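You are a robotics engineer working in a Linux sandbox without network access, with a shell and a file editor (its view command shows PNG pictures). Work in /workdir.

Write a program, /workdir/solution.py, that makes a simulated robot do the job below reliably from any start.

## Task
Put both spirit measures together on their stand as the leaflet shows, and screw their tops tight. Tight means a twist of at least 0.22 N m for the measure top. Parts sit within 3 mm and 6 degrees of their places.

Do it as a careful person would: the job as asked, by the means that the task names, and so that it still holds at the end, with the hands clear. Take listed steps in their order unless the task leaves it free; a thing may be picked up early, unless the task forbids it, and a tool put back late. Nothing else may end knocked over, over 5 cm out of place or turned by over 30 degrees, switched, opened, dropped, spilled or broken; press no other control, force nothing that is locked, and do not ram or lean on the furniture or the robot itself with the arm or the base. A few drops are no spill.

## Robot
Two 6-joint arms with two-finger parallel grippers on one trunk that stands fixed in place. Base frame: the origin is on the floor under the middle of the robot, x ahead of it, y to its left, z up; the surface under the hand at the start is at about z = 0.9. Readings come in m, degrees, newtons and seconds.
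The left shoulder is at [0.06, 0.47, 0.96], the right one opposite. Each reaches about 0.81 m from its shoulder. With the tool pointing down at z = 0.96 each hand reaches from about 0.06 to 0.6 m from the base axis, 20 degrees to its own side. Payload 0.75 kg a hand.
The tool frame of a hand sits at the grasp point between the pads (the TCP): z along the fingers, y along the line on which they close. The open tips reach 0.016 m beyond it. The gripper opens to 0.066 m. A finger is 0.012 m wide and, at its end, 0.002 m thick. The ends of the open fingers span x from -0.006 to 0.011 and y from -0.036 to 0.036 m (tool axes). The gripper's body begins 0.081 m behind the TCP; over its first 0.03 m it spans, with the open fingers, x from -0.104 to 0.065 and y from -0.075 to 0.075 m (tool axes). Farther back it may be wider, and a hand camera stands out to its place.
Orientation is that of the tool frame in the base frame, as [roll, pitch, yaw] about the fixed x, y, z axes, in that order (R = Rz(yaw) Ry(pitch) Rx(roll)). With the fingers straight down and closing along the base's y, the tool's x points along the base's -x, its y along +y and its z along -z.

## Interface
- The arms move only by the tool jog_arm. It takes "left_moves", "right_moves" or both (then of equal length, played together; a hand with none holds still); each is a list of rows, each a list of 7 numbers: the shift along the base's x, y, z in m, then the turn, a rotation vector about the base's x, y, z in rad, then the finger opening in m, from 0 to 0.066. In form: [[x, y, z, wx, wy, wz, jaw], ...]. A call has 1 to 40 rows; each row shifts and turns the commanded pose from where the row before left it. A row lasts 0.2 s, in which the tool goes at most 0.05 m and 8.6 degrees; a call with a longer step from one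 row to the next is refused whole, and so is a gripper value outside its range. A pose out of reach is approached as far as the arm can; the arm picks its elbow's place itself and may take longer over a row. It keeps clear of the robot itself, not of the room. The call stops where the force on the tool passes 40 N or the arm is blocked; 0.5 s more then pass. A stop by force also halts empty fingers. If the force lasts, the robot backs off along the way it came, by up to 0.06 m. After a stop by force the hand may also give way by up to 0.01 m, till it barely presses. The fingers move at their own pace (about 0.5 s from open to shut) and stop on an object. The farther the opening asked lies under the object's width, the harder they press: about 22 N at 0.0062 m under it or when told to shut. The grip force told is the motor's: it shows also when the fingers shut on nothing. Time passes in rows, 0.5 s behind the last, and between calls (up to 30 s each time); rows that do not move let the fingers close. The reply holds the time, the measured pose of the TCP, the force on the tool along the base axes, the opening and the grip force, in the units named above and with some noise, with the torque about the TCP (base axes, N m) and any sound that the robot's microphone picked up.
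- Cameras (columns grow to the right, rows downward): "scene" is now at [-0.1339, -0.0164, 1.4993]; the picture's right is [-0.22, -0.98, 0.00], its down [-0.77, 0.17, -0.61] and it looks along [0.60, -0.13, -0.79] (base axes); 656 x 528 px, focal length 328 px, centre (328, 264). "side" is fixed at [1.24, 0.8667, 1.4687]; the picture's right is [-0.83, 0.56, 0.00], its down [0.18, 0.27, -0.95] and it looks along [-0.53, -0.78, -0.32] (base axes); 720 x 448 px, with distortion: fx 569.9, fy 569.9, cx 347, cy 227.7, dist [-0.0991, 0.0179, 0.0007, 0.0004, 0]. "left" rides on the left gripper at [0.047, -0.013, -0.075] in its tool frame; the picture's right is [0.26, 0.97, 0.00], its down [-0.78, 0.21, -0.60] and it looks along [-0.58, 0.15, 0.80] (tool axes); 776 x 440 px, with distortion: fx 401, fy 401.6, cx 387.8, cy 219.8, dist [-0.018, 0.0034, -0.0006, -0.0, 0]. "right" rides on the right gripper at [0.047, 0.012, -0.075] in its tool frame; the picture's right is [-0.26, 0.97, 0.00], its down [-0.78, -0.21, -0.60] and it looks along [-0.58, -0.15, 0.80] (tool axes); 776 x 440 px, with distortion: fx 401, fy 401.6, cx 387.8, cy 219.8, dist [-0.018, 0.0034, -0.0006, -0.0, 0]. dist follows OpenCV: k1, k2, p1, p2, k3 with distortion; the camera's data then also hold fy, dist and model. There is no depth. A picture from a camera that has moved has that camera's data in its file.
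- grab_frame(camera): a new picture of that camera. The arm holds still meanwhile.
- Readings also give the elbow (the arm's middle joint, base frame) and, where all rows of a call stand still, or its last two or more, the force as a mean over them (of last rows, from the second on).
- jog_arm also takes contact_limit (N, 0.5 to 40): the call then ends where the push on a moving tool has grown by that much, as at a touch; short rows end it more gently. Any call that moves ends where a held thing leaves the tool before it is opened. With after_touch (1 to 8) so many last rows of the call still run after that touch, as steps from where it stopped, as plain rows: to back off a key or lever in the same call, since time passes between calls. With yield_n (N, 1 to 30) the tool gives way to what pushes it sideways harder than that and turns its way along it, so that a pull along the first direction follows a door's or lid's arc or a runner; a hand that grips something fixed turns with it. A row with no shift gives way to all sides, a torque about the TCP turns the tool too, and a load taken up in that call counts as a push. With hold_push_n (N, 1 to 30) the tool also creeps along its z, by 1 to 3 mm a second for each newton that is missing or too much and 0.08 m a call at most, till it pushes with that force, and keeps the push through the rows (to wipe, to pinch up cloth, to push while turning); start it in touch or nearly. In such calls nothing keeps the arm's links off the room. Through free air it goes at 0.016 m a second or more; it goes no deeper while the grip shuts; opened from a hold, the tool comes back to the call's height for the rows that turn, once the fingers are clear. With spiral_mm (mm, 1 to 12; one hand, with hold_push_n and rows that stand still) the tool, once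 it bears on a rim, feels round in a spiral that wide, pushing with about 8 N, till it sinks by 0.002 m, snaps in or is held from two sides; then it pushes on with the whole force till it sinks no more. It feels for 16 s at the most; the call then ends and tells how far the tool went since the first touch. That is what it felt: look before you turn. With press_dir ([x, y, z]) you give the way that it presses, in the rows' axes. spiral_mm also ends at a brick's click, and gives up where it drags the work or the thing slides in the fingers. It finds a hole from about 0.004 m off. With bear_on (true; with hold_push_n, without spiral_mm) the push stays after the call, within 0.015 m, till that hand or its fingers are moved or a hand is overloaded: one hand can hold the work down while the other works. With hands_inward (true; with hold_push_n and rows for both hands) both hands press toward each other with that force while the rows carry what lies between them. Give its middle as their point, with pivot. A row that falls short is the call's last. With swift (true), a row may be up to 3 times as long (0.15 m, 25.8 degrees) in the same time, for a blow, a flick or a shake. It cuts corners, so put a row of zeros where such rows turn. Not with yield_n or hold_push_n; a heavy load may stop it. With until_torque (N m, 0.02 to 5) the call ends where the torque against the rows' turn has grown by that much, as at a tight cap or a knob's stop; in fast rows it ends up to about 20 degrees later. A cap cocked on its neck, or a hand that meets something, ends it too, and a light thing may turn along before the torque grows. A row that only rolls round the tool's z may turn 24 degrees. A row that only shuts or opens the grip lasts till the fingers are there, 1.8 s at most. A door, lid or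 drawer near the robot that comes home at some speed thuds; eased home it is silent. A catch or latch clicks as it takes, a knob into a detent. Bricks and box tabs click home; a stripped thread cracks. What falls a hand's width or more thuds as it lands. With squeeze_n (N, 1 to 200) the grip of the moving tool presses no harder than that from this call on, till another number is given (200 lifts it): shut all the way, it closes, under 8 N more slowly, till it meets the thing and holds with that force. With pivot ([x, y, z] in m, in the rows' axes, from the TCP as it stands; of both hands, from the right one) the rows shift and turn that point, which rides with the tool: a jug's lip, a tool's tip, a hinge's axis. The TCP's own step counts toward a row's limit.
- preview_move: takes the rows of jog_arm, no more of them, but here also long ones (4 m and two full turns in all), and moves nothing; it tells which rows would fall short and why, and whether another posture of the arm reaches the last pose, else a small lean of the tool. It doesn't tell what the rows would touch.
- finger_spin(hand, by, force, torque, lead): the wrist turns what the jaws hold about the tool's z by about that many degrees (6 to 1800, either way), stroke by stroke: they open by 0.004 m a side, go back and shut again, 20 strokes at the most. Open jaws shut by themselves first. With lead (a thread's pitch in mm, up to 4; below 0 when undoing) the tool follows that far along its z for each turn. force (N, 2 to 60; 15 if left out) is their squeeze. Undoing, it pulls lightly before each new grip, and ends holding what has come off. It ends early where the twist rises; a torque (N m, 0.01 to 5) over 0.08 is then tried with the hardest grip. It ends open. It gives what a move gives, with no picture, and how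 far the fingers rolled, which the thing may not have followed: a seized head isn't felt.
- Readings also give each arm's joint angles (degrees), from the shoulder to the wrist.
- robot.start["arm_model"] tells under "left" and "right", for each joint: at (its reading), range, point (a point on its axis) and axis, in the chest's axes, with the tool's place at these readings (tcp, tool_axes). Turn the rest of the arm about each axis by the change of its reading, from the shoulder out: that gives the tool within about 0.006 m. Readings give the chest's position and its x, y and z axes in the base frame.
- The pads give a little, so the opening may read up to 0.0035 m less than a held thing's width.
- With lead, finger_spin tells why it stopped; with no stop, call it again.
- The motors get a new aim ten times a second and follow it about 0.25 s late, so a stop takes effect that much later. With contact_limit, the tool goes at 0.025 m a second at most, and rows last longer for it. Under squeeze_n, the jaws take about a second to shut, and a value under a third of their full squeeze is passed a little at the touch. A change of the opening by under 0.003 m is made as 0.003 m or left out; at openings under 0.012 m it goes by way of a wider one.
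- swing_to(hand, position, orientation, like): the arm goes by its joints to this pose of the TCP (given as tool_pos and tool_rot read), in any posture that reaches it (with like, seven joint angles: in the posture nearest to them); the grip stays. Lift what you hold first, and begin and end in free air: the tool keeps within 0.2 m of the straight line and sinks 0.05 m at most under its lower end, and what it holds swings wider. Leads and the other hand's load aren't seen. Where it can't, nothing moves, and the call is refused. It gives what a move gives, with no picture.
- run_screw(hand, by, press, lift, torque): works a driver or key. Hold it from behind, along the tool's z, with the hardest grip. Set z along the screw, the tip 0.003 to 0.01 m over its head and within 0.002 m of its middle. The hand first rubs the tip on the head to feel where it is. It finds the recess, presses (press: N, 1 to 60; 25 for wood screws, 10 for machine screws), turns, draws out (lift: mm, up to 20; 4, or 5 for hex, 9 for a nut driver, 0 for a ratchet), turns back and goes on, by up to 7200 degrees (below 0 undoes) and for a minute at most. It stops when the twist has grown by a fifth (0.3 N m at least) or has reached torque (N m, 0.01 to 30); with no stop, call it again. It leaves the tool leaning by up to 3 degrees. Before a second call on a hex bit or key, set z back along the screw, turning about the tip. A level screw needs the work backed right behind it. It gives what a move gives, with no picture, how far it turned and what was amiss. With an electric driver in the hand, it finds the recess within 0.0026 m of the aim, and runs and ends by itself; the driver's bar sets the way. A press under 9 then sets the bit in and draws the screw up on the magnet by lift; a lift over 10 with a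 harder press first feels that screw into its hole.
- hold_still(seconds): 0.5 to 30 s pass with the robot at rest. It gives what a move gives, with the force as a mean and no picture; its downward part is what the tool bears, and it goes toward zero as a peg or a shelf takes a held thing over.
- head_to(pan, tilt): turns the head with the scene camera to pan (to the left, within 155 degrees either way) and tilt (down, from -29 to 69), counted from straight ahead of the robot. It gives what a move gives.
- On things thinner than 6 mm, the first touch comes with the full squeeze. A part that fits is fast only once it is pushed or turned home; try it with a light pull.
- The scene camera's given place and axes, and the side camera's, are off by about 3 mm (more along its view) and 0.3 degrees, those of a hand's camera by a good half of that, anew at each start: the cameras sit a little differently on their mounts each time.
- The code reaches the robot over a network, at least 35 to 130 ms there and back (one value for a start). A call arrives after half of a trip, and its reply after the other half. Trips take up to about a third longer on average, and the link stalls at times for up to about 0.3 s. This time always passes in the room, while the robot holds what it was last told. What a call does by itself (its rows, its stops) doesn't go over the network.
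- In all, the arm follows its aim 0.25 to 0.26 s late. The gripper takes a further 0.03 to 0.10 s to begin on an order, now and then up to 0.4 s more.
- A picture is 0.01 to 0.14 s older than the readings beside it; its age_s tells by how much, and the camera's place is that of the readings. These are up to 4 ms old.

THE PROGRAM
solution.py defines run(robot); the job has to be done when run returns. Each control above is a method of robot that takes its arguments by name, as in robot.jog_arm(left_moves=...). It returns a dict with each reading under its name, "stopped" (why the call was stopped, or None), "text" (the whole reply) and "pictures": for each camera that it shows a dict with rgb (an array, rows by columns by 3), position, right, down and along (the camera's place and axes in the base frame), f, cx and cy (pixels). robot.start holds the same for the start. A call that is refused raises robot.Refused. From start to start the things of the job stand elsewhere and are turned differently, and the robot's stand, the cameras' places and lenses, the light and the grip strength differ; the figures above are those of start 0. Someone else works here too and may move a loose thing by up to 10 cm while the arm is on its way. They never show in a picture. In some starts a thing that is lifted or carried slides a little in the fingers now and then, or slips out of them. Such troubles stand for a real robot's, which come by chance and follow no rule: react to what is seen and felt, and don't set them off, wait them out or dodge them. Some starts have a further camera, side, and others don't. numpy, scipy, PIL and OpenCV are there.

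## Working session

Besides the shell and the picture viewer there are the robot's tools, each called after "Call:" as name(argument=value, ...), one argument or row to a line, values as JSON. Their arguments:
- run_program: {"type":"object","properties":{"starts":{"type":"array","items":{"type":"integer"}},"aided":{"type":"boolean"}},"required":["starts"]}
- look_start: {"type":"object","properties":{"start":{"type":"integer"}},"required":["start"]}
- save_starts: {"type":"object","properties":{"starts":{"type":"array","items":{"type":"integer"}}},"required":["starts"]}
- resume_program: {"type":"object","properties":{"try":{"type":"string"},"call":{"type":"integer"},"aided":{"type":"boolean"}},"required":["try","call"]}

Start 0 reads:
clock: 0.0
left_tool_pos: [0.2766, 0.0878, 1.1184]
left_tool_rot: [179.4, -0.3, 180.0]
left_wrist_force: [0.5, 0.5, 0.4]
left_torque: [0.01, 0.02, 0.01]
left_finger_gap: 0.066
left_grasp_force: 0.1
left_joint angles: [60.5, 19.8, 0.0, 51.5, 0.0, 109.4, 60.4]
left_elbow: [0.138, 0.333, 1.222]
right_tool_pos: [0.2589, -0.1315, 1.1201]
right_tool_rot: [-179.6, -0.3, -179.9]
right_wrist_force: [0.0, 0.2, 0.7]
right_torque: [0.03, -0.02, 0.01]
right_finger_gap: 0.066
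right_grasp_force: 0.1
right_joint angles: [59.5, 8.5, 0.0, 67.7, 0.1, 104.4, 59.4]
right_elbow: [0.1118, -0.381, 1.2481]
chest position: [-0.0, -0.0001, 0.96]
chest axes: [[1.0, -0.0002, 0.0], [0.0002, 1.0, 0.0], [0.0, 0.0, 1.0]]
head pan, tilt: [-12.6, 52.2]
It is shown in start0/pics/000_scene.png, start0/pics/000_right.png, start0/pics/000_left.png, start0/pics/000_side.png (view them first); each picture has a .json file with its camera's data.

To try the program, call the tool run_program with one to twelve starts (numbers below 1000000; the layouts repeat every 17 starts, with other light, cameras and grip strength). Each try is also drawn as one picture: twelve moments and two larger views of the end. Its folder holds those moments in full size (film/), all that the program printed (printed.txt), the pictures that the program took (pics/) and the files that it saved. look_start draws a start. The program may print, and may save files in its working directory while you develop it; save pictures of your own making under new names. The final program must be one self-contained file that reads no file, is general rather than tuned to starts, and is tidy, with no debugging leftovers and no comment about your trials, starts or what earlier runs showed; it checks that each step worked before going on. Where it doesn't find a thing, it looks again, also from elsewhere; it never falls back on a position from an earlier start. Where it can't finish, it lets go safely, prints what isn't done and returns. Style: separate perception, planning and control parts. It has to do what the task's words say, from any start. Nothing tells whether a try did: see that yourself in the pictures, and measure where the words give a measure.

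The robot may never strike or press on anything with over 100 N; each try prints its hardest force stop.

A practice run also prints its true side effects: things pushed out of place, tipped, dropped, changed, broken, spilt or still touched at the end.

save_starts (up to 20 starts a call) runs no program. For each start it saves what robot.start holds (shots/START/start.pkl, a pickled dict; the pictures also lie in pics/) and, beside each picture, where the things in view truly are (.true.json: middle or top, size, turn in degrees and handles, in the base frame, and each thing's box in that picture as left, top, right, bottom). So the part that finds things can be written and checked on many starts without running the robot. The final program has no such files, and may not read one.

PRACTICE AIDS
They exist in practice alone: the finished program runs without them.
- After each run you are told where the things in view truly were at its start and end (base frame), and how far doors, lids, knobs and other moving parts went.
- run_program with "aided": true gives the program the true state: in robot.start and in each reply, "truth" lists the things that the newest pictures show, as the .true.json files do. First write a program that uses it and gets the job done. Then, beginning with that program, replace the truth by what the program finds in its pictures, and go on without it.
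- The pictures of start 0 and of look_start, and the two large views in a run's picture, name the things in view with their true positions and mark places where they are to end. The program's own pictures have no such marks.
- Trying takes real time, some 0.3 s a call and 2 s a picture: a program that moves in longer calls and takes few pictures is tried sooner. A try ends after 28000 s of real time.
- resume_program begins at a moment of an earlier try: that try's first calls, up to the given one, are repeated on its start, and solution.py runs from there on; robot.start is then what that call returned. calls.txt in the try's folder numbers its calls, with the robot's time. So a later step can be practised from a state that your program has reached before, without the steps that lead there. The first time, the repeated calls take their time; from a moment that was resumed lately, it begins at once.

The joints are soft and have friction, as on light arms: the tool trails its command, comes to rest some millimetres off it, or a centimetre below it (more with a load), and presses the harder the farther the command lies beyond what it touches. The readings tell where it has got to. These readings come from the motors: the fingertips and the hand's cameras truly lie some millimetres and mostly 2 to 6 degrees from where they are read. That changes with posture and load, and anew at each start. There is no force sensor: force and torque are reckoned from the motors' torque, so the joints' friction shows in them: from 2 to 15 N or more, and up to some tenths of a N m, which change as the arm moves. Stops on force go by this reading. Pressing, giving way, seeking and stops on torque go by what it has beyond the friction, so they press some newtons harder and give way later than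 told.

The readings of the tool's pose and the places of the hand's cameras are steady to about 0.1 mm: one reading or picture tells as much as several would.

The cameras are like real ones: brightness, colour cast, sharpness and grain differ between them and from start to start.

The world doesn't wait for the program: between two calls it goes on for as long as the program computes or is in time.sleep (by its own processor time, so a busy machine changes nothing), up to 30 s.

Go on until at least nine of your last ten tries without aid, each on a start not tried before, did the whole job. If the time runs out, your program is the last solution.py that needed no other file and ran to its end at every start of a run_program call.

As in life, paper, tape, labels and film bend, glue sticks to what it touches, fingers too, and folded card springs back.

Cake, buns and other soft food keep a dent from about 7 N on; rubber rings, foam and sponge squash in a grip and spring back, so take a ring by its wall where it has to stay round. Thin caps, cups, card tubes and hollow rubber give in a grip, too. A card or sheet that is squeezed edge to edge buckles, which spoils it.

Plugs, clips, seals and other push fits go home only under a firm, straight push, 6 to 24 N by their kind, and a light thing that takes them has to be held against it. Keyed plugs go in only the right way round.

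```bash
cd /workdir; ls -laR . | head -60; cat start0/pics/*.json; nproc; free -g; python3 -V; pip list 2>/dev/null | head -50
```

```text
.:
total 16
drwxr-xr-x  4 agent agent 4096 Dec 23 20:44 .
drwxr-xr-x 22 root  root  4096 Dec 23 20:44 ..
drwxr-xr-x  2 agent agent 4096 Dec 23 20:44 pics
drwxr-xr-x  3 agent agent 4096 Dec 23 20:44 start0

./pics:
total 8
drwxr-xr-x 2 agent agent 4096 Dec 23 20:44 .
drwxr-xr-x 4 agent agent 4096 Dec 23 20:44 ..

./start0:
total 12
drwxr-xr-x 3 agent agent 4096 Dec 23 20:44 .
drwxr-xr-x 4 agent agent 4096 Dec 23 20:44 ..
drwxr-xr-x 2 agent agent 4096 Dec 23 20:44 pics

./start0/pics:
total 1916
drwxr-xr-x 2 agent agent   4096 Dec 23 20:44 .
drwxr-xr-x 3 agent agent   4096 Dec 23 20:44 ..
-rw-r--r-- 1 agent agent    274 Jan  1  1970 000_left.json
-rw-r--r-- 1 agent agent 500200 Jan  1  1970 000_left.png
-rw-r--r-- 1 agent agent    277 Jan  1  1970 000_right.json
-rw-r--r-- 1 agent agent 413934 Jan  1  1970 000_right.png
-rw-r--r-- 1 agent agent    199 Jan  1  1970 000_scene.json
-rw-r--r-- 1 agent agent 529424 Jan  1  1970 000_scene.png
-rw-r--r-- 1 agent agent    274 Jan  1  1970 000_side.json
-rw-r--r-- 1 agent agent 482926 Jan  1  1970 000_side.png
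{"position": [0.2304, 0.0738, 1.1947], "right": [-0.2567, 0.9664, 0.0122], "down": [0.7791, 0.1995, 0.5943], "along": [0.5719, 0.1621, -0.8042], "f": 401.0, "cx": 387.8, "cy": 219.8, "fy": 401.6, "dist": [-0.018, 0.0034, -0.0006, -0.0, 0], "model": "radial", "age_s": 0.023}{"position": [0.2128, -0.1189, 1.1949], "right": [0.2538, 0.9673, -0.0081], "down": [0.7792, -0.1994, 0.5942], "along": [0.5731, -0.1571, -0.8043], "f": 401.0, "cx": 387.8, "cy": 219.8, "fy": 401.6, "dist": [-0.018, 0.0034, -0.0006, -0.0, 0], "model": "radial", "age_s": 0.029}{"position": [-0.1339, -0.0164, 1.4993], "right": [-0.219, -0.9757, 0.0], "down": [-0.7707, 0.173, -0.6133], "along": [0.5984, -0.1343, -0.7899], "f": 327.9, "cx": 328.0, "cy": 264.0, "age_s": 0.045}{"position": [1.24, 0.8667, 1.4687], "right": [-0.8257, 0.5641, 0.0], "down": [0.1814, 0.2655, -0.9469], "along": [-0.5341, -0.7819, -0.3216], "f": 569.9, "cx": 347.0, "cy": 227.7, "fy": 569.9, "dist": [-0.0991, 0.0179, 0.0007, 0.0004, 0], "model": "radial", "age_s": 0.041}2
               total        used        free      shared  buff/cache   available
Mem:               3           0           3           0           0           3
Swap:              0           0           0
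Python 3.13.15
```

View /workdir/start0/pics/000_scene.png

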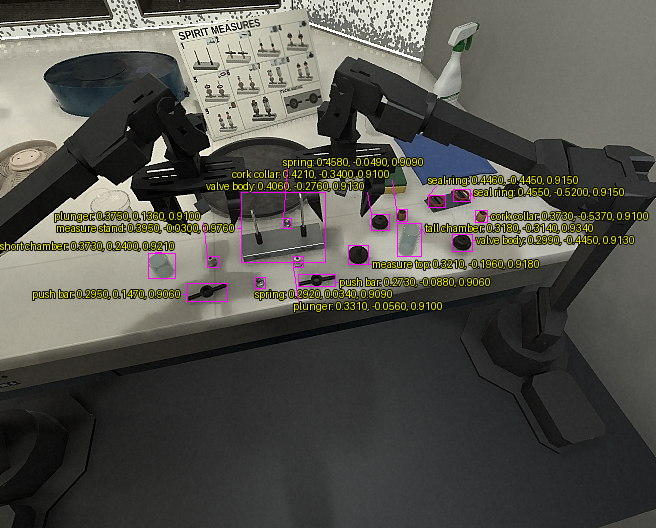

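View /workdir/start0/pics/000_right.png

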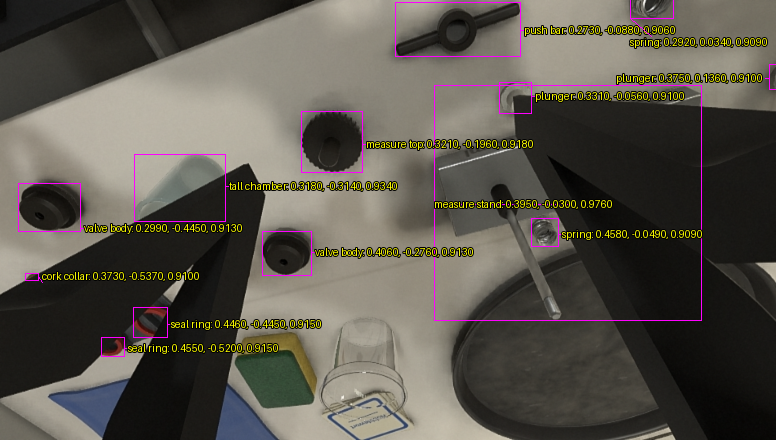

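View /workdir/start0/pics/000_left.png

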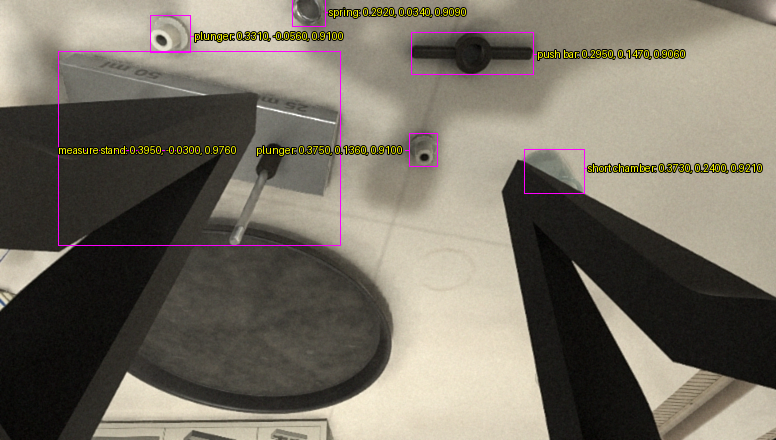

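View /workdir/start0/pics/000_side.png

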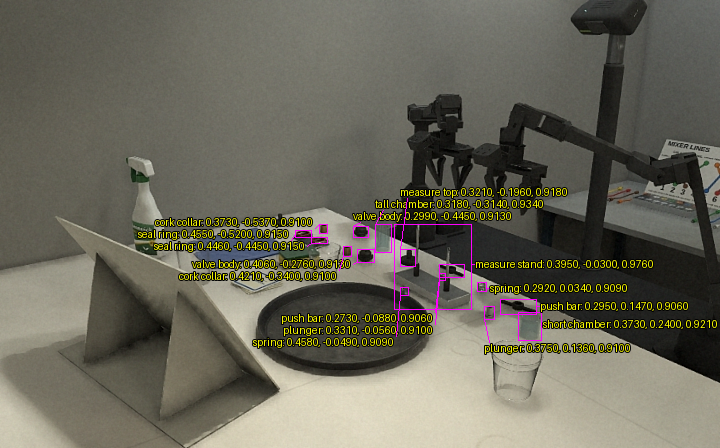

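Call:
save_starts(
  starts=[0,1,2,3,4,5,6,7,8,9,10,11,12,13,14,15,16],
)

```text
shots/0: start.pkl, pics/000_scene.true.json, pics/000_right.true.json, pics/000_left.true.json, pics/000_side.true.json
shots/1: start.pkl, pics/000_scene.true.json, pics/000_right.true.json, pics/000_left.true.json, pics/000_side.true.json
shots/2: start.pkl, pics/000_scene.true.json, pics/000_right.true.json, pics/000_left.true.json, pics/000_side.true.json
shots/3: start.pkl, pics/000_scene.true.json, pics/000_right.true.json, pics/000_left.true.json, pics/000_side.true.json
shots/4: start.pkl, pics/000_scene.true.json, pics/000_right.true.json, pics/000_left.true.json, pics/000_side.true.json
shots/5: start.pkl, pics/000_scene.true.json, pics/000_right.true.json, pics/000_left.true.json, pics/000_side.true.json
shots/6: start.pkl, pics/000_scene.true.json, pics/000_right.true.json, pics/000_left.true.json, pics/000_side.true.json
shots/7: start.pkl, pics/000_scene.true.json, pics/000_right.true.json, pics/000_left.true.json, pics/000_side.true.json
shots/8: start.pkl, pics/000_scene.true.json, pics/000_right.true.json, pics/000_left.true.json, pics/000_side.true.json
shots/9: start.pkl, pics/000_scene.true.json, pics/000_right.true.json, pics/000_left.true.json, pics/000_side.true.json
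shots/10: start.pkl, pics/000_scene.true.json, pics/000_right.true.json, pics/000_left.true.json, pics/000_side.true.json
shots/11: start.pkl, pics/000_scene.true.json, pics/000_right.true.json, pics/000_left.true.json, pics/000_side.true.json
shots/12: start.pkl, pics/000_scene.true.json, pics/000_right.true.json, pics/000_left.true.json, pics/000_side.true.json
shots/13: start.pkl, pics/000_scene.true.json, pics/000_right.true.json, pics/000_left.true.json, pics/000_side.true.json
shots/14: start.pkl, pics/000_scene.true.json, pics/000_right.true.json, pics/000_left.true.json, pics/000_side.true.json
shots/15: start.pkl, pics/000_scene.true.json, pics/000_right.true.json, pics/000_left.true.json, pics/000_side.true.json
shots/16: start.pkl, pics/000_scene.true.json, pics/000_right.true.json, pics/000_left.true.json, pics/000_side.true.json
```

Call:
look_start(
  start=1,
)

```text
clock: 0.0
left_tool_pos: [0.266, 0.1164, 1.1196]
left_tool_rot: [179.4, -0.3, 179.9]
left_wrist_force: [-1.2, -0.8, 1.0]
left_torque: [0.07, 0.0, 0.0]
left_finger_gap: 0.0659
left_grasp_force: 0.1
left_joint angles: [59.7, 12.3, 0.0, 62.5, 0.1, 105.9, 59.6]
left_elbow: [0.122, 0.3652, 1.24]
right_tool_pos: [0.2719, -0.1, 1.1186]
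right_tool_rot: [-179.3, -0.3, 180.0]
right_wrist_force: [-0.2, 0.5, -1.4]
right_torque: [-0.03, -0.03, 0.02]
right_finger_gap: 0.0659
right_grasp_force: 0.1
right_joint angles: [60.2, 16.5, 0.0, 56.5, 0.0, 107.8, 60.1]
right_elbow: [0.131, -0.347, 1.231]
chest position: [-0.0001, 0.0, 0.9601]
chest axes: [[1.0, -0.0002, 0.0], [0.0002, 1.0, 0.0], [0.0, 0.0, 1.0]]
head pan, tilt: [-4.3, 53.5]
pictures: runs/002_start1/pics/000_scene.png, runs/002_start1/pics/000_right.png, runs/002_start1/pics/000_left.png, runs/002_start1/pics/000_side.png
```

View /workdir/runs/002_start1/pics/000_scene.png

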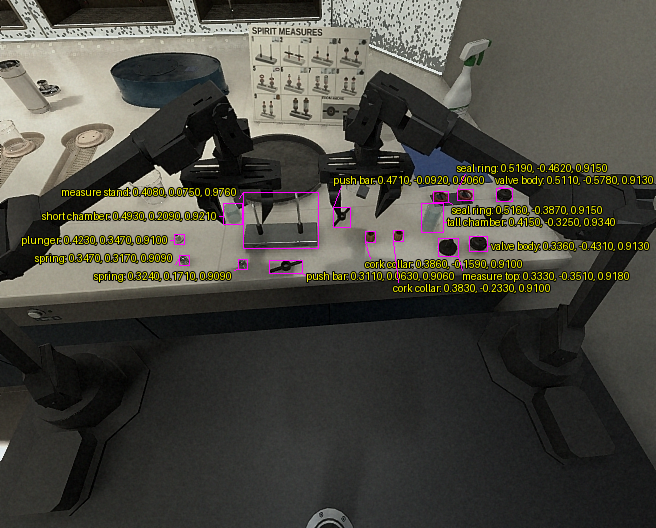

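```bash
cd /workdir; mkdir -p tools view; cat > tools/truth.py <<'E'
import json,glob,sys
def things(start):
    out={}
    for f in sorted(glob.glob(f'/workdir/shots/{start}/pics/*.true.json')):
        for t in json.load(open(f))['things']:
            out[(t['name'],tuple(t['centre']))]=t
    return sorted(out.values(),key=lambda t:t['name'])
if __name__=='__main__':
    for s in range(17):
        T=things(s)
        print(s,len(T),' | '.join(f"{t['name'].split()[-1][:4]} {t['centre'][0]:.2f},{t['centre'][1]:.2f}"+(f" yaw{t['yaw']:.0f} z{t['foot_top_z'][0]}" if 'stand' in t['name'] else '')+(f" T{t['tilt']}" if t['tilt'] else '') for t in T))
E
python3 tools/truth.py
python3 -c "
from PIL import Image
import numpy as np
for k,rng in enumerate([range(0,6),range(6,12),range(12,17)]):
    M=Image.new('RGB',(656*3,340*2))
    for i,s in enumerate(rng):
        im=Image.open(f'shots/{s}/pics/000_scene.png'); print(s,im.size)
        M.paste(im.crop((0,0,656,340)),((i%3)*656,(i//3)*340))
    M.save(f'view/m{k}.png')
"
```

```text
0 16 coll 0.42,-0.34 | coll 0.37,-0.54 | stan 0.40,-0.03 yaw-90 z0.9 | top 0.32,-0.20 | plun 0.33,-0.06 | plun 0.38,0.14 | bar 0.27,-0.09 | bar 0.29,0.15 | ring 0.45,-0.45 | ring 0.46,-0.52 | cham 0.37,0.24 | spri 0.29,0.03 | spri 0.46,-0.05 | cham 0.32,-0.31 | body 0.41,-0.28 | body 0.30,-0.45
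1 16 coll 0.39,-0.16 | coll 0.38,-0.23 | stan 0.41,0.07 yaw-93 z0.9 | top 0.33,-0.35 | plun 0.50,0.27 | plun 0.42,0.35 | bar 0.47,-0.09 | bar 0.31,0.06 | ring 0.52,-0.39 | ring 0.52,-0.46 | cham 0.49,0.21 | spri 0.32,0.17 | spri 0.35,0.32 | cham 0.41,-0.33 | body 0.51,-0.58 | body 0.34,-0.43
2 16 coll 0.48,-0.49 | coll 0.28,-0.24 | stan 0.40,-0.04 yaw-91 z0.9 | top 0.30,-0.34 | plun 0.41,0.32 | plun 0.41,0.40 | bar 0.28,0.14 | bar 0.35,0.23 | ring 0.39,-0.41 | ring 0.38,-0.48 | cham 0.36,0.11 | spri 0.27,0.22 | spri 0.31,0.04 | cham 0.45,-0.31 | body 0.29,-0.12 | body 0.33,-0.21
3 16 coll 0.44,-0.17 | coll 0.42,-0.37 | stan 0.56,0.07 yaw-82 z0.9 | top 0.49,-0.47 | plun 0.42,-0.08 | plun 0.52,0.30 | bar 0.58,0.42 | bar 0.43,0.12 | ring 0.54,-0.32 | ring 0.52,-0.39 | cham 0.50,0.21 | spri 0.48,0.06 | spri 0.48,0.12 | cham 0.60,-0.17 | body 0.64,-0.43 | body 0.43,-0.23
4 16 coll 0.35,-0.51 | coll 0.25,-0.48 | stan 0.39,0.02 yaw101 z0.9 | top 0.50,-0.57 | plun 0.27,0.14 | plun 0.33,0.17 | bar 0.29,-0.00 | bar 0.33,-0.26 | ring 0.47,-0.41 | ring 0.49,-0.48 | cham 0.39,0.30 | spri 0.30,0.28 | spri 0.33,0.23 | cham 0.36,-0.15 | body 0.29,-0.38 | body 0.44,-0.18
5 16 coll 0.48,-0.54 | coll 0.44,-0.59 | stan 0.46,-0.04 yaw-95 z0.9 | top 0.48,-0.21 | plun 0.34,0.26 | plun 0.50,0.29 | bar 0.35,0.01 | bar 0.36,-0.19 | ring 0.44,-0.39 | ring 0.41,-0.47 | cham 0.35,0.14 | spri 0.43,0.22 | spri 0.34,-0.06 | cham 0.33,-0.37 | body 0.44,-0.32 | body 0.52,-0.48
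6 16 coll 0.27,-0.53 | coll 0.27,-0.29 | stan 0.39,0.07 yaw-86 z0.9 | top 0.35,-0.50 | plun 0.35,-0.07 | plun 0.45,0.30 | bar 0.27,0.04 | bar 0.43,0.22 | ring 0.41,-0.35 | ring 0.40,-0.43 | cham 0.29,0.26 | spri 0.34,0.28 | spri 0.30,0.17 | cham 0.28,-0.06 | body 0.46,-0.53 | body 0.33,-0.30
7 16 coll 0.28,-0.35 | coll 0.28,-0.44 | stan 0.41,-0.02 yaw-91 z0.9 | top 0.43,-0.30 | plun 0.28,0.33 | plun 0.39,0.24 | bar 0.39,0.14 | bar 0.31,-0.08 | ring 0.47,-0.44 | ring 0.48,-0.51 | cham 0.39,0.35 | spri 0.45,0.19 | spri 0.31,0.18 | cham 0.29,-0.56 | body 0.38,-0.42 | body 0.40,-0.22
8 16 coll 0.46,-0.36 | coll 0.35,-0.18 | stan 0.42,-0.02 yaw93 z0.9 | top 0.30,-0.29 | plun 0.42,0.17 | plun 0.40,-0.17 | bar 0.31,0.15 | bar 0.33,-0.01 | ring 0.45,-0.46 | ring 0.43,-0.53 | cham 0.31,0.30 | spri 0.34,0.08 | spri 0.36,0.15 | cham 0.47,-0.61 | body 0.43,-0.28 | body 0.28,-0.59
9 16 coll 0.44,-0.60 | coll 0.39,-0.17 | stan 0.38,0.03 yaw-97 z0.9 | top 0.31,-0.21 | plun 0.41,0.37 | plun 0.46,-0.01 | bar 0.29,0.02 | bar 0.44,-0.16 | ring 0.45,-0.42 | ring 0.46,-0.49 | cham 0.33,0.20 | spri 0.39,0.22 | spri 0.40,0.31 | cham 0.31,-0.14 | body 0.36,-0.38 | body 0.28,-0.42
10 16 coll 0.42,-0.13 | coll 0.29,-0.28 | stan 0.35,0.03 yaw-77 z0.9 | top 0.32,-0.44 | plun 0.27,0.00 | plun 0.45,0.00 | bar 0.48,0.29 | bar 0.45,-0.22 | ring 0.46,-0.44 | ring 0.43,-0.51 | cham 0.44,0.19 | spri 0.26,0.23 | spri 0.44,0.09 | cham 0.43,-0.36 | body 0.42,-0.30 | body 0.37,-0.20
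11 16 coll 0.34,-0.39 | coll 0.55,-0.59 | stan 0.46,-0.01 yaw-90 z0.9 | top 0.47,-0.20 | plun 0.32,0.03 | plun 0.41,0.28 | bar 0.31,-0.20 | bar 0.30,-0.06 | ring 0.52,-0.46 | ring 0.49,-0.53 | cham 0.42,0.17 | spri 0.36,0.18 | spri 0.37,-0.11 | cham 0.47,-0.36 | body 0.39,-0.30 | body 0.42,-0.59
12 16 coll 0.32,-0.15 | coll 0.32,-0.48 | stan 0.41,0.07 yaw-92 z0.9 | top 0.30,-0.04 | plun 0.32,0.11 | plun 0.42,0.21 | bar 0.27,0.10 | bar 0.45,-0.22 | ring 0.47,-0.36 | ring 0.49,-0.43 | cham 0.40,0.39 | spri 0.35,0.19 | spri 0.52,0.31 | cham 0.40,-0.09 | body 0.30,-0.33 | body 0.38,-0.35
13 16 coll 0.33,-0.44 | coll 0.51,-0.41 | stan 0.41,0.09 yaw-88 z0.9 | top 0.33,-0.35 | plun 0.34,0.23 | plun 0.34,0.16 | bar 0.27,0.08 | bar 0.43,-0.23 | ring 0.45,-0.38 | ring 0.43,-0.46 | cham 0.28,-0.03 | spri 0.27,0.24 | spri 0.45,0.25 | cham 0.42,-0.12 | body 0.38,-0.04 | body 0.45,-0.56
14 16 coll 0.39,-0.62 | coll 0.27,-0.49 | stan 0.40,0.00 yaw-91 z0.9 | top 0.41,-0.27 | plun 0.31,0.27 | plun 0.42,0.16 | bar 0.32,-0.20 | bar 0.30,0.06 | ring 0.42,-0.46 | ring 0.44,-0.53 | cham 0.38,0.23 | spri 0.38,0.17 | spri 0.28,0.18 | cham 0.34,-0.48 | body 0.43,-0.17 | body 0.32,-0.35
15 16 coll 0.34,-0.23 | coll 0.46,-0.30 | stan 0.45,0.13 yaw77 z0.9 | top 0.35,-0.30 | plun 0.31,0.25 | plun 0.43,-0.03 | bar 0.36,-0.10 | bar 0.33,0.16 | ring 0.51,-0.37 | ring 0.49,-0.44 | cham 0.41,0.28 | spri 0.49,0.35 | spri 0.53,0.30 | cham 0.51,-0.19 | body 0.43,-0.19 | body 0.44,-0.09
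16 16 coll 0.39,-0.57 | coll 0.28,-0.23 | stan 0.38,-0.00 yaw-95 z0.9 | top 0.29,-0.55 | plun 0.35,0.22 | plun 0.34,0.28 | bar 0.39,0.16 | bar 0.38,-0.25 | ring 0.41,-0.37 | ring 0.42,-0.45 | cham 0.35,0.36 | spri 0.30,-0.09 | spri 0.30,0.04 | cham 0.36,-0.18 | body 0.47,-0.18 | body 0.30,-0.46
0 (656, 528)
1 (656, 528)
2 (656, 528)
3 (656, 528)
4 (656, 528)
5 (656, 528)
6 (656, 528)
7 (656, 528)
8 (656, 528)
9 (656, 528)
10 (656, 528)
11 (656, 528)
12 (656, 528)
13 (656, 528)
14 (656, 528)
15 (656, 528)
16 (656, 528)
```

View /workdir/view/m0.png

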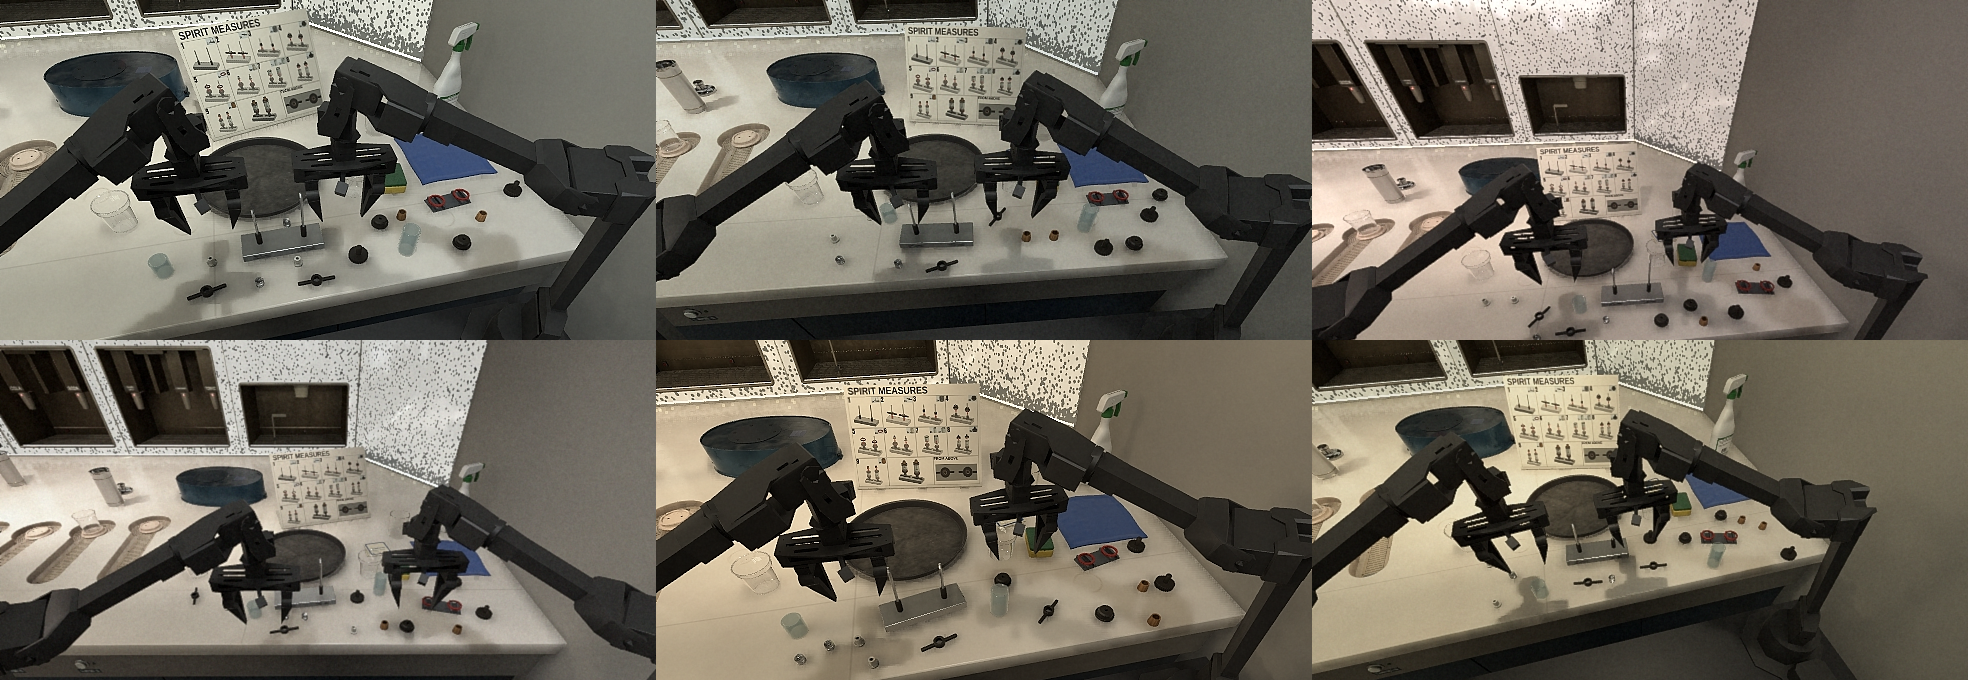

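View /workdir/view/m1.png

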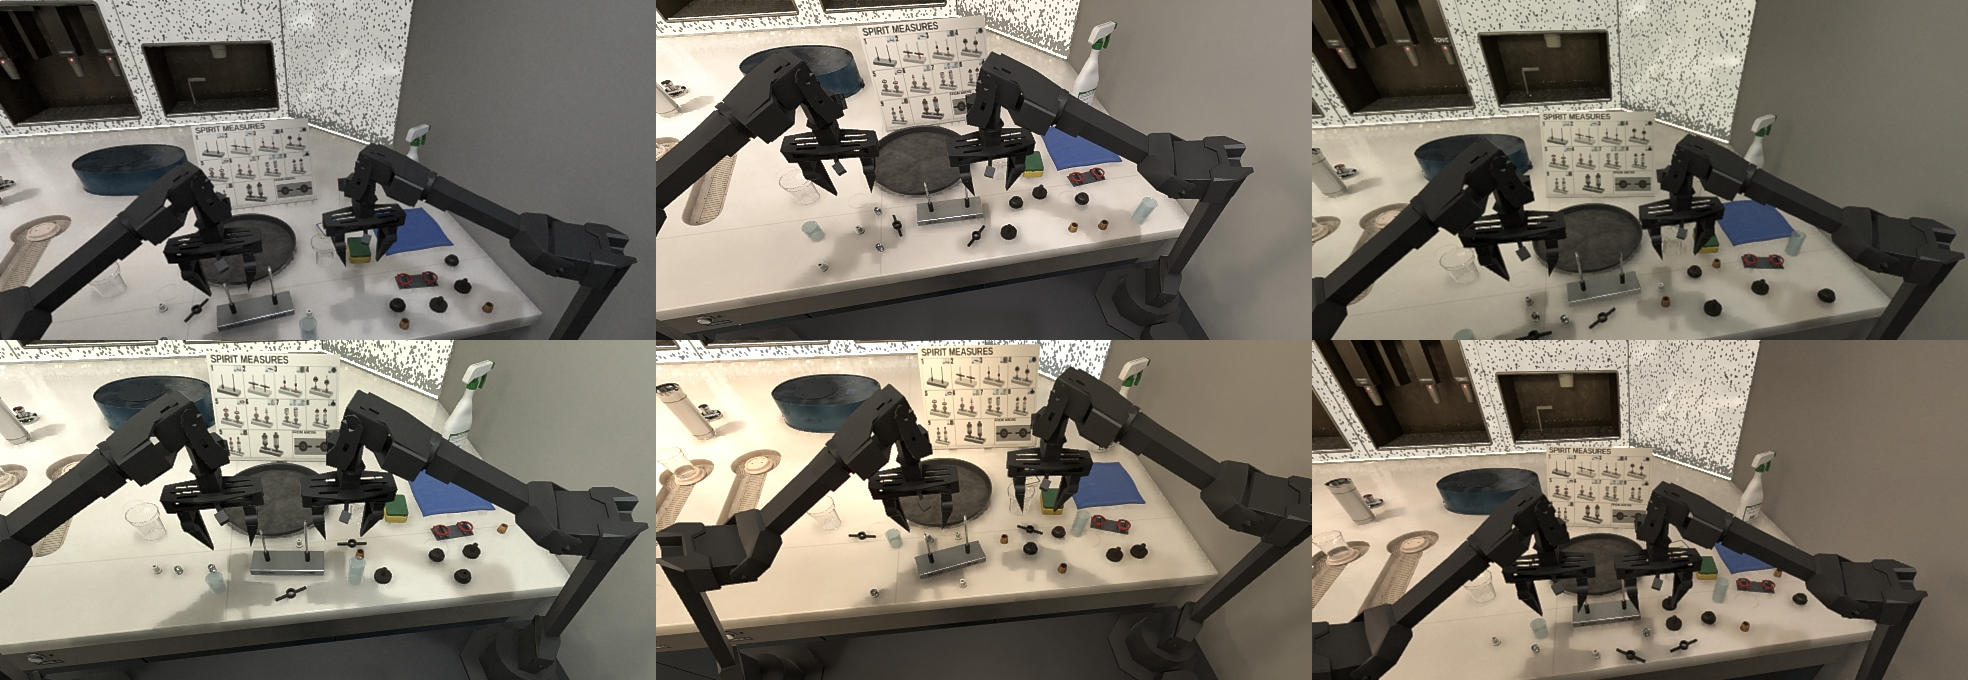

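```bash
cd /workdir; cat > tools/geo.py <<'E'
import numpy as np, json, pickle, cv2
from scipy.spatial.transform import Rotation as Rot
def cam_load(p):
    c=json.load(open(p.replace('.png','.json')))
    for k in ('position','right','down','along'): c[k]=np.array(c[k])
    c['rgb']=cv2.imread(p)[:,:,::-1].copy()
    return c
def ray(c,u,v):
    K=np.array([[c['f'],0,c['cx']],[0,c.get('fy',c['f']),c['cy']],[0,0,1]])
    n=cv2.undistortPoints(np.array([[[u,v]]],float),K,np.array(c.get('dist',np.zeros(5)),float))[0,0]
    return n[0]*c['right']+n[1]*c['down']+c['along']
def onplane(c,u,v,z):
    r=ray(c,u,v); return c['position']+r*(z-c['position'][2])/r[2]
E
python3 -c "
import sys; sys.path.insert(0,'tools')
from geo import *
c=cam_load('shots/0/pics/000_scene.png')
for u,v in [(210,145),(328,122),(512,192),(114,225),(395,190),(360,160),(450,205)]: print(onplane(c,u,v,.9))
"
cat > solution.py <<'E'
import numpy as np, time
from scipy.spatial.transform import Rotation as Rot
def pose(r,h): return np.array(r[h+'_tool_pos']),Rot.from_euler('xyz',r[h+'_tool_rot'],degrees=True)
def go(robot,r,h,p,R,jaw=0.066):
    p0,R0=pose(r,h)
    d=np.array(p)-p0; w=(R*R0.inv()).as_rotvec()
    n=int(max(np.linalg.norm(d)/0.04,np.linalg.norm(w)/0.13))+1
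    rows=[list(d/n)+list(w/n)+[jaw]]*n
    t=time.time()
    r=robot.jog_arm(**{h+'_moves':rows})
    print(time.time()-t,r['text'],list(r['pictures']))
    return r
def run(robot):
    print([a for a in dir(robot) if not a.startswith('_')])
    r=robot.start
    D=Rot.from_euler('xyz',[180,0,180],degrees=True)
    for p,tilt in [((0.45,-0.13,1.15),40),((0.60,-0.10,1.12),45),((0.66,-0.13,1.10),45),((0.66,-0.03,1.10),45),((0.66,-0.03,1.03),45),((0.66,-0.13,1.03),45)]:
        r=go(robot,r,'right',p,Rot.from_euler('y',-tilt,degrees=True)*D)
        t=time.time();g=robot.grab_frame(camera='right');print(time.time()-t,g['text'],g.keys())
E
```

```text
[0.87694392 0.14631866 0.9       ]
[ 0.93159158 -0.25554526  0.9       ]
[ 0.45580216 -0.67475441  0.9       ]
[0.56239648 0.38642056 0.9       ]
[ 0.53539506 -0.35924992  0.9       ]
[ 0.69297942 -0.30266223  0.9       ]
[ 0.44427381 -0.48244744  0.9       ]
```

Call:
run_program(
  starts=[0],
  aided=true,
)

```text
start 0: the program ran to its end; ended at 8 s after 12 calls; force stops 0; side effects: none; picture: runs/003_start0/film.png
truly, at the start (base frame, m): measure stand middle [0.395, -0.03, 0.976], turned -90.0 degrees; push bar middle [0.273, -0.088, 0.906], turned 91.0 degrees; spring middle [0.292, 0.034, 0.909], turned -45.0 degrees; valve body middle [0.406, -0.276, 0.913], turned 10.0 degrees; seal ring middle [0.446, -0.445, 0.915], turned -83.0 degrees; plunger middle [0.331, -0.056, 0.91], turned -19.0 degrees; short chamber middle [0.373, 0.24, 0.921], turned -84.0 degrees; cork collar middle [0.421, -0.34, 0.91], turned 56.0 degrees; push bar middle [0.295, 0.147, 0.906], turned 103.0 degrees; spring middle [0.458, -0.049, 0.909], turned 164.0 degrees; valve body middle [0.299, -0.445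, 0.913], turned 28.0 degrees; seal ring middle [0.455, -0.52, 0.915], turned -83.0 degrees; plunger middle [0.375, 0.136, 0.91], turned 156.0 degrees; tall chamber middle [0.318, -0.314, 0.934], turned -174.0 degrees; cork collar middle [0.373, -0.537, 0.91], turned 13.0 degrees; measure top middle [0.321, -0.196, 0.918], turned 18.0 degrees
truly, at the end (base frame, m): measure stand middle [0.395, -0.03, 0.976], turned -90.0 degrees; push bar middle [0.273, -0.088, 0.906], turned 91.0 degrees; spring middle [0.292, 0.034, 0.909], turned -45.0 degrees; valve body middle [0.406, -0.276, 0.913], turned 10.0 degrees; seal ring middle [0.446, -0.445, 0.915], turned -83.0 degrees; plunger middle [0.331, -0.056, 0.91], turned -19.0 degrees; short chamber middle [0.373, 0.24, 0.921], turned -84.0 degrees; cork collar middle [0.421, -0.34, 0.91], turned 56.0 degrees; push bar middle [0.295, 0.147, 0.906], turned 103.0 degrees; spring middle [0.458, -0.049, 0.909], turned 164.0 degrees; valve body middle [0.299, -0.445, 0.913], turned 28.0 degrees; seal ring middle [0.455, -0.52, 0.915], turned -83.0 degrees; plunger middle [0.375, 0.136, 0.91], turned 156.0 degrees; tall chamber middle [0.318, -0.314, 0.934], turned -174.0 degrees; cork collar middle [0.373, -0.537, 0.91], turned 13.0 degrees; measure top middle [0.321, -0.196, 0.918], turned 18.0 degrees
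: [0.246, -0.2909, 1.1241]
right hand out of reach, approached as far as the arm can: row 1 (row 1: the arm is stretched; short by 0.038 m and 0.0 degrees)
right joints allow a turn about the tool's z of: [140.0, -210.0]
chest position: [-0.0, -0.0001, 0.96]
chest axes: [[1.0, 0.0, 0.0], [0.0, 1.0, 0.0], [0.0, 0.0, 1.0]]
head pan, tilt: [-12.6, 52.2] []
1.8501722812652588 taken dict_keys(['stopped', 'text', 'taken', 'truth', 'pictures'])
0.6638331413269043 clock: 6.2
left_tool_pos: [0.2766, 0.0877, 1.1185]
left_tool_rot: [179.4, -0.3, 180.0]
left_wrist_force: [-0.8, 0.1, 0.1]
left_torque: [0.07, 0.03, -0.02]
left_finger_gap: 0.066
left_grasp_force: 0.0
left_joint angles: [60.5, 19.8, 0.0, 51.5, 0.0, 109.4, 60.4]
left_elbow: [0.138, 0.333, 1.222]
right_tool_pos: [0.5783, -0.1058, 1.1214]
right_tool_rot: [179.8, 44.7, -179.7]
right_wrist_force: [-1.3, -1.9, 1.6]
right_torque: [-0.09, 0.17, -0.09]
right_finger_gap: 0.066
right_grasp_force: 0.1
right_joint angles: [43.8, 46.7, 0.0, 15.2, -29.0, 83.3, 37.6]
right_elbow: [0.2471, -0.2899, 1.122]
right hand out of reach, approached as far as the arm can: row 1 (row 1: the arm is stretched; short by 0.033 m and 0.0 degrees)
right joints allow a turn about the tool's z of: [140.0, -210.0]
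chest position: [-0.0, -0.0001, 0.96]
chest axes: [[1.0, 0.0, 0.0], [0.0, 1.0, 0.0], [0.0, 0.0, 1.0]]
head pan, tilt: [-12.6, 52.2] []
1.4067566394805908 taken dict_keys(['stopped', 'text', 'taken', 'truth', 'pictures'])
1.206402063369751 clock: 7.7
left_tool_pos: [0.2766, 0.0876, 1.1185]
left_tool_rot: [179.4, -0.3, 180.0]
left_wrist_force: [0.5, 0.7, -0.8]
left_torque: [0.05, 0.07, -0.02]
left_finger_gap: 0.066
left_grasp_force: 0.1
left_joint angles: [60.5, 19.8, 0.0, 51.5, 0.0, 109.4, 60.4]
left_elbow: [0.138, 0.333, 1.222]
right_tool_pos: [0.6521, -0.1281, 1.0312]
right_tool_rot: [179.8, 44.4, 179.9]
right_wrist_force: [-2.9, -2.1, 1.2]
right_torque: [-0.03, -0.05, -0.01]
right_finger_gap: 0.066
right_grasp_force: 0.1
right_joint angles: [37.0, 56.9, 0.0, 13.6, -26.0, 73.2, 36.4]
right_elbow: [0.2869, -0.2991, 1.0741]
right hand out of reach, approached as far as the arm can: row 4 (row 4: the arm is stretched; short by 0.011 m and 0.0 degrees)
right joints allow a turn about the tool's z of: [140.0, -210.0]
chest position: [-0.0, -0.0001, 0.96]
chest axes: [[1.0, 0.0, 0.0], [0.0, 1.0, 0.0], [0.0, 0.0, 1.0]]
head pan, tilt: [-12.6, 52.2] []
1.4727253913879395 taken dict_keys(['stopped', 'text', 'taken', 'truth', 'pictures'])
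```

```bash
cd /workdir; ls -R runs/003_start0; cat runs/003_start0/calls.txt; head -50 runs/003_start0/printed.txt
```

```text
runs/003_start0:
calls.txt
film
film.png
pics
printed.txt
solution.py

runs/003_start0/film:
00_0s.png
01_0s.png
02_0s.png
03_5s.png
04_5s.png
05_5s.png
06_5s.png
07_5s.png
08_5s.png
09_8s.png
10_8s.png
11_8s.png

runs/003_start0/pics:
000_left.json
000_left.png
000_right.json
000_right.png
000_scene.json
000_scene.png
000_side.json
000_side.png
002_right.json
002_right.png
004_right.json
004_right.png
006_right.json
006_right.png
009_right.json
009_right.png
011_right.json
011_right.png
013_right.json
013_right.png
1 1.9 s jog_arm
2 1.9 s grab_frame
3 3.7 s jog_arm
4 3.7 s grab_frame
5 4.5 s jog_arm
6 4.6 s grab_frame
7 5.4 s jog_arm
8 5.5 s grab_frame
9 6.2 s jog_arm
10 6.3 s grab_frame
11 7.7 s jog_arm
12 7.8 s grab_frame
['Refused', 'start']
1.4115509986877441 clock: 1.9
left_tool_pos: [0.2766, 0.0878, 1.1184]
left_tool_rot: [179.4, -0.3, 180.0]
left_wrist_force: [-0.8, 0.2, -1.0]
left_torque: [0.06, 0.1, 0.0]
left_finger_gap: 0.066
left_grasp_force: 0.0
left_joint angles: [60.5, 19.8, 0.0, 51.5, 0.0, 109.4, 60.4]
left_elbow: [0.138, 0.333, 1.222]
right_tool_pos: [0.4465, -0.1304, 1.1478]
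right_tool_rot: [180.0, 39.3, -179.4]
right_wrist_force: [-4.9, -6.5, -5.0]
right_torque: [-0.09, 0.21, -0.08]
right_finger_gap: 0.066
right_grasp_force: 0.0
right_joint angles: [52.5, 14.8, 0.0, 62.2, -30.6, 78.1, 51.5]
right_elbow: [0.1419, -0.3638, 1.2349]
right joints allow a turn about the tool's z of: [120.0, -220.0]
chest position: [-0.0, -0.0001, 0.96]
chest axes: [[1.0, 0.0, 0.0], [0.0, 1.0, 0.0], [0.0, 0.0, 1.0]]
head pan, tilt: [-12.6, 52.2] []
2.1965882778167725 taken dict_keys(['stopped', 'text', 'taken', 'truth', 'pictures'])
1.6371304988861084 clock: 3.7
left_tool_pos: [0.2766, 0.0877, 1.1185]
left_tool_rot: [179.4, -0.3, 180.0]
left_wrist_force: [0.4, -0.4, 0.3]
left_torque: [0.06, 0.06, -0.03]
left_finger_gap: 0.066
left_grasp_force: 0.1
left_joint angles: [60.5, 19.8, 0.0, 51.5, 0.0, 109.4, 60.4]
left_elbow: [0.138, 0.333, 1.222]
right_tool_pos: [0.574, -0.1051, 1.1242]
right_tool_rot: [179.9, 44.5, -179.7]
right_wrist_force: [-2.0, -1.5, 0.5]
right_torque: [-0.02, 0.09, -0.03]
right_finger_gap: 0.066
right_grasp_force: 0.1
right_joint angles: [44.2, 46.3, 0.0, 15.2, -29.1, 84.0, 37.7]
right_elbow: [0.2452, -0.2898, 1.1241]
right hand out of reach, approached as far as the arm can: row 4 (row 4: the arm is stretched; short by 0.029 m and 1.0 degrees)
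right joints allow a turn about the tool's z of: [140.0, -210.0]
chest position: [-0.0, -0.0001, 0.96]
chest axes: [[1.0, 0.0, 0.0], [0.0, 1.0, 0.0], [0.0, 0.0, 1.0]]
head pan, tilt: [-12.6, 52.2] []
1.4613037109375 taken dict_keys(['stopped', 'text', 'taken', 'truth', 'pictures'])
0.7462043762207031 clock: 4.5
left_tool_pos: [0.2766, 0.0877, 1.1185]
left_tool_rot: [179.4, -0.3, 180.0]
left_wrist_force: [-0.3, 0.5, 0.0]
```

View /workdir/runs/003_start0/film.png

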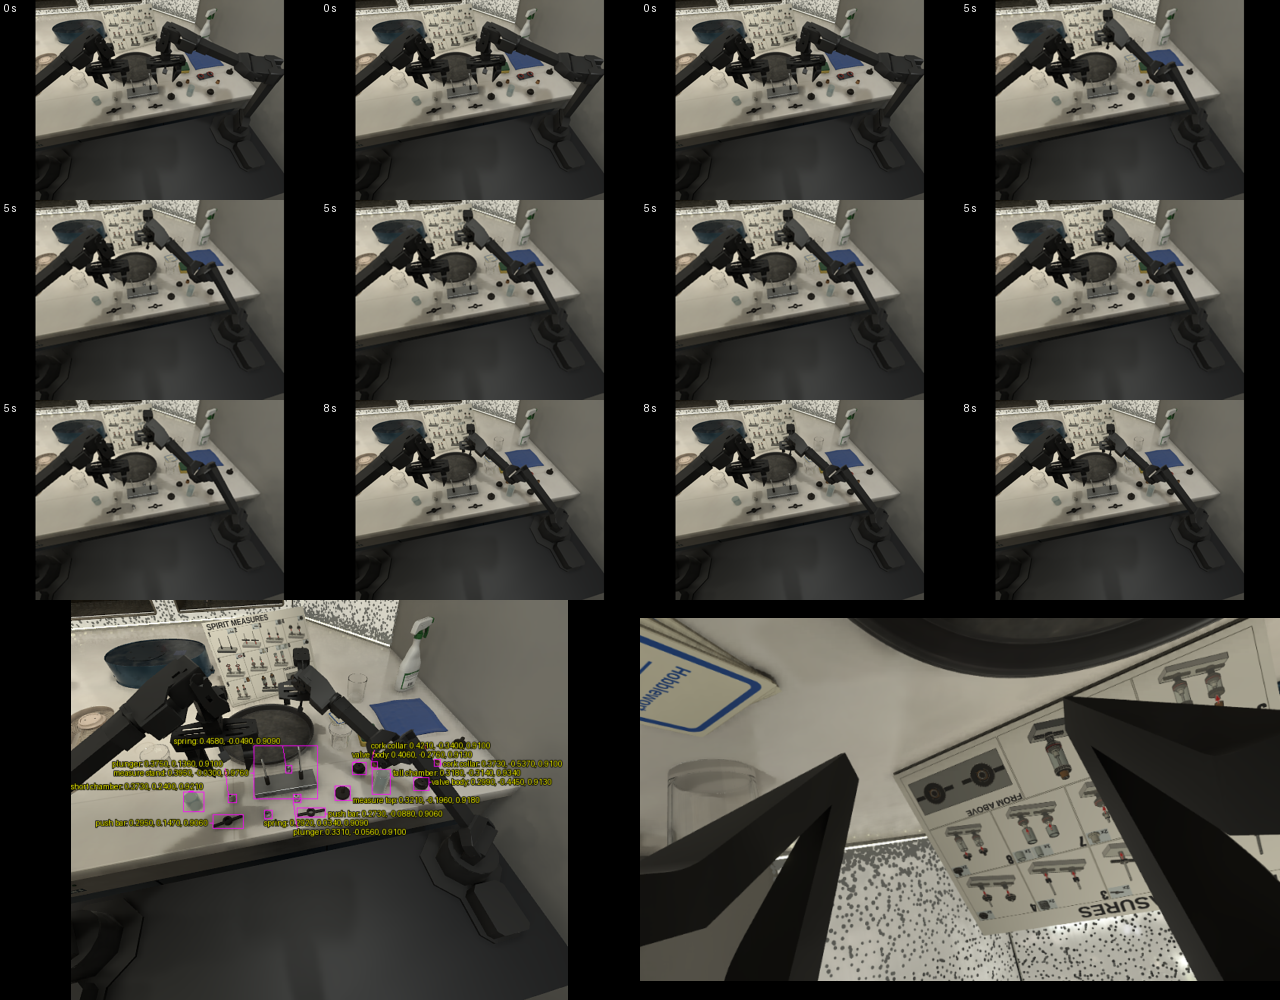

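```bash
cd /workdir; cat > solution.py <<'E'
import numpy as np, time
from scipy.spatial.transform import Rotation as Rot
def pose(r,h): return np.array(r[h+'_tool_pos']),Rot.from_euler('xyz',r[h+'_tool_rot'],degrees=True)
def go(robot,r,h,p,R,jaw=0.066):
    p0,R0=pose(r,h)
    d=np.array(p)-p0; w=(R*R0.inv()).as_rotvec()
    n=int(max(np.linalg.norm(d)/0.04,np.linalg.norm(w)/0.13))+1
    rows=[list(d/n)+list(w/n)+[jaw]]*n
    r=robot.jog_arm(**{h+'_moves':rows})
    print(r[h+'_tool_pos'],r[h+'_tool_rot'])
    return r
def run(robot):
    r=robot.start
    D=Rot.from_euler('xyz',[180,0,180],degrees=True)
    for h,s in (('right',1),('left',-1)):
        home=pose(r,h)
        for p,tilt,yaw in [((0.55,-0.2,1.15),70,20),((0.74,-0.16,1.12),80,20),((0.74,-0.10,1.12),80,25),((0.74,-0.12,1.08),65,25),((0.76,-0.16,1.06),60,10),((0.76,-0.16,1.12),95,20),((0.55,-0.2,1.15),70,20)]:
            r=go(robot,r,h,np.array(p)*[1,s,1]+([0,-0.07,0] if s<0 else 0),Rot.from_euler('z',s*yaw,degrees=True)*Rot.from_euler('y',-tilt,degrees=True)*D)
            if p[0]>.6: robot.grab_frame(camera=h)
        r=go(robot,r,h,np.array([.25,-.3*s,1.15]),home[1])
E
```

```text
(no output)
```

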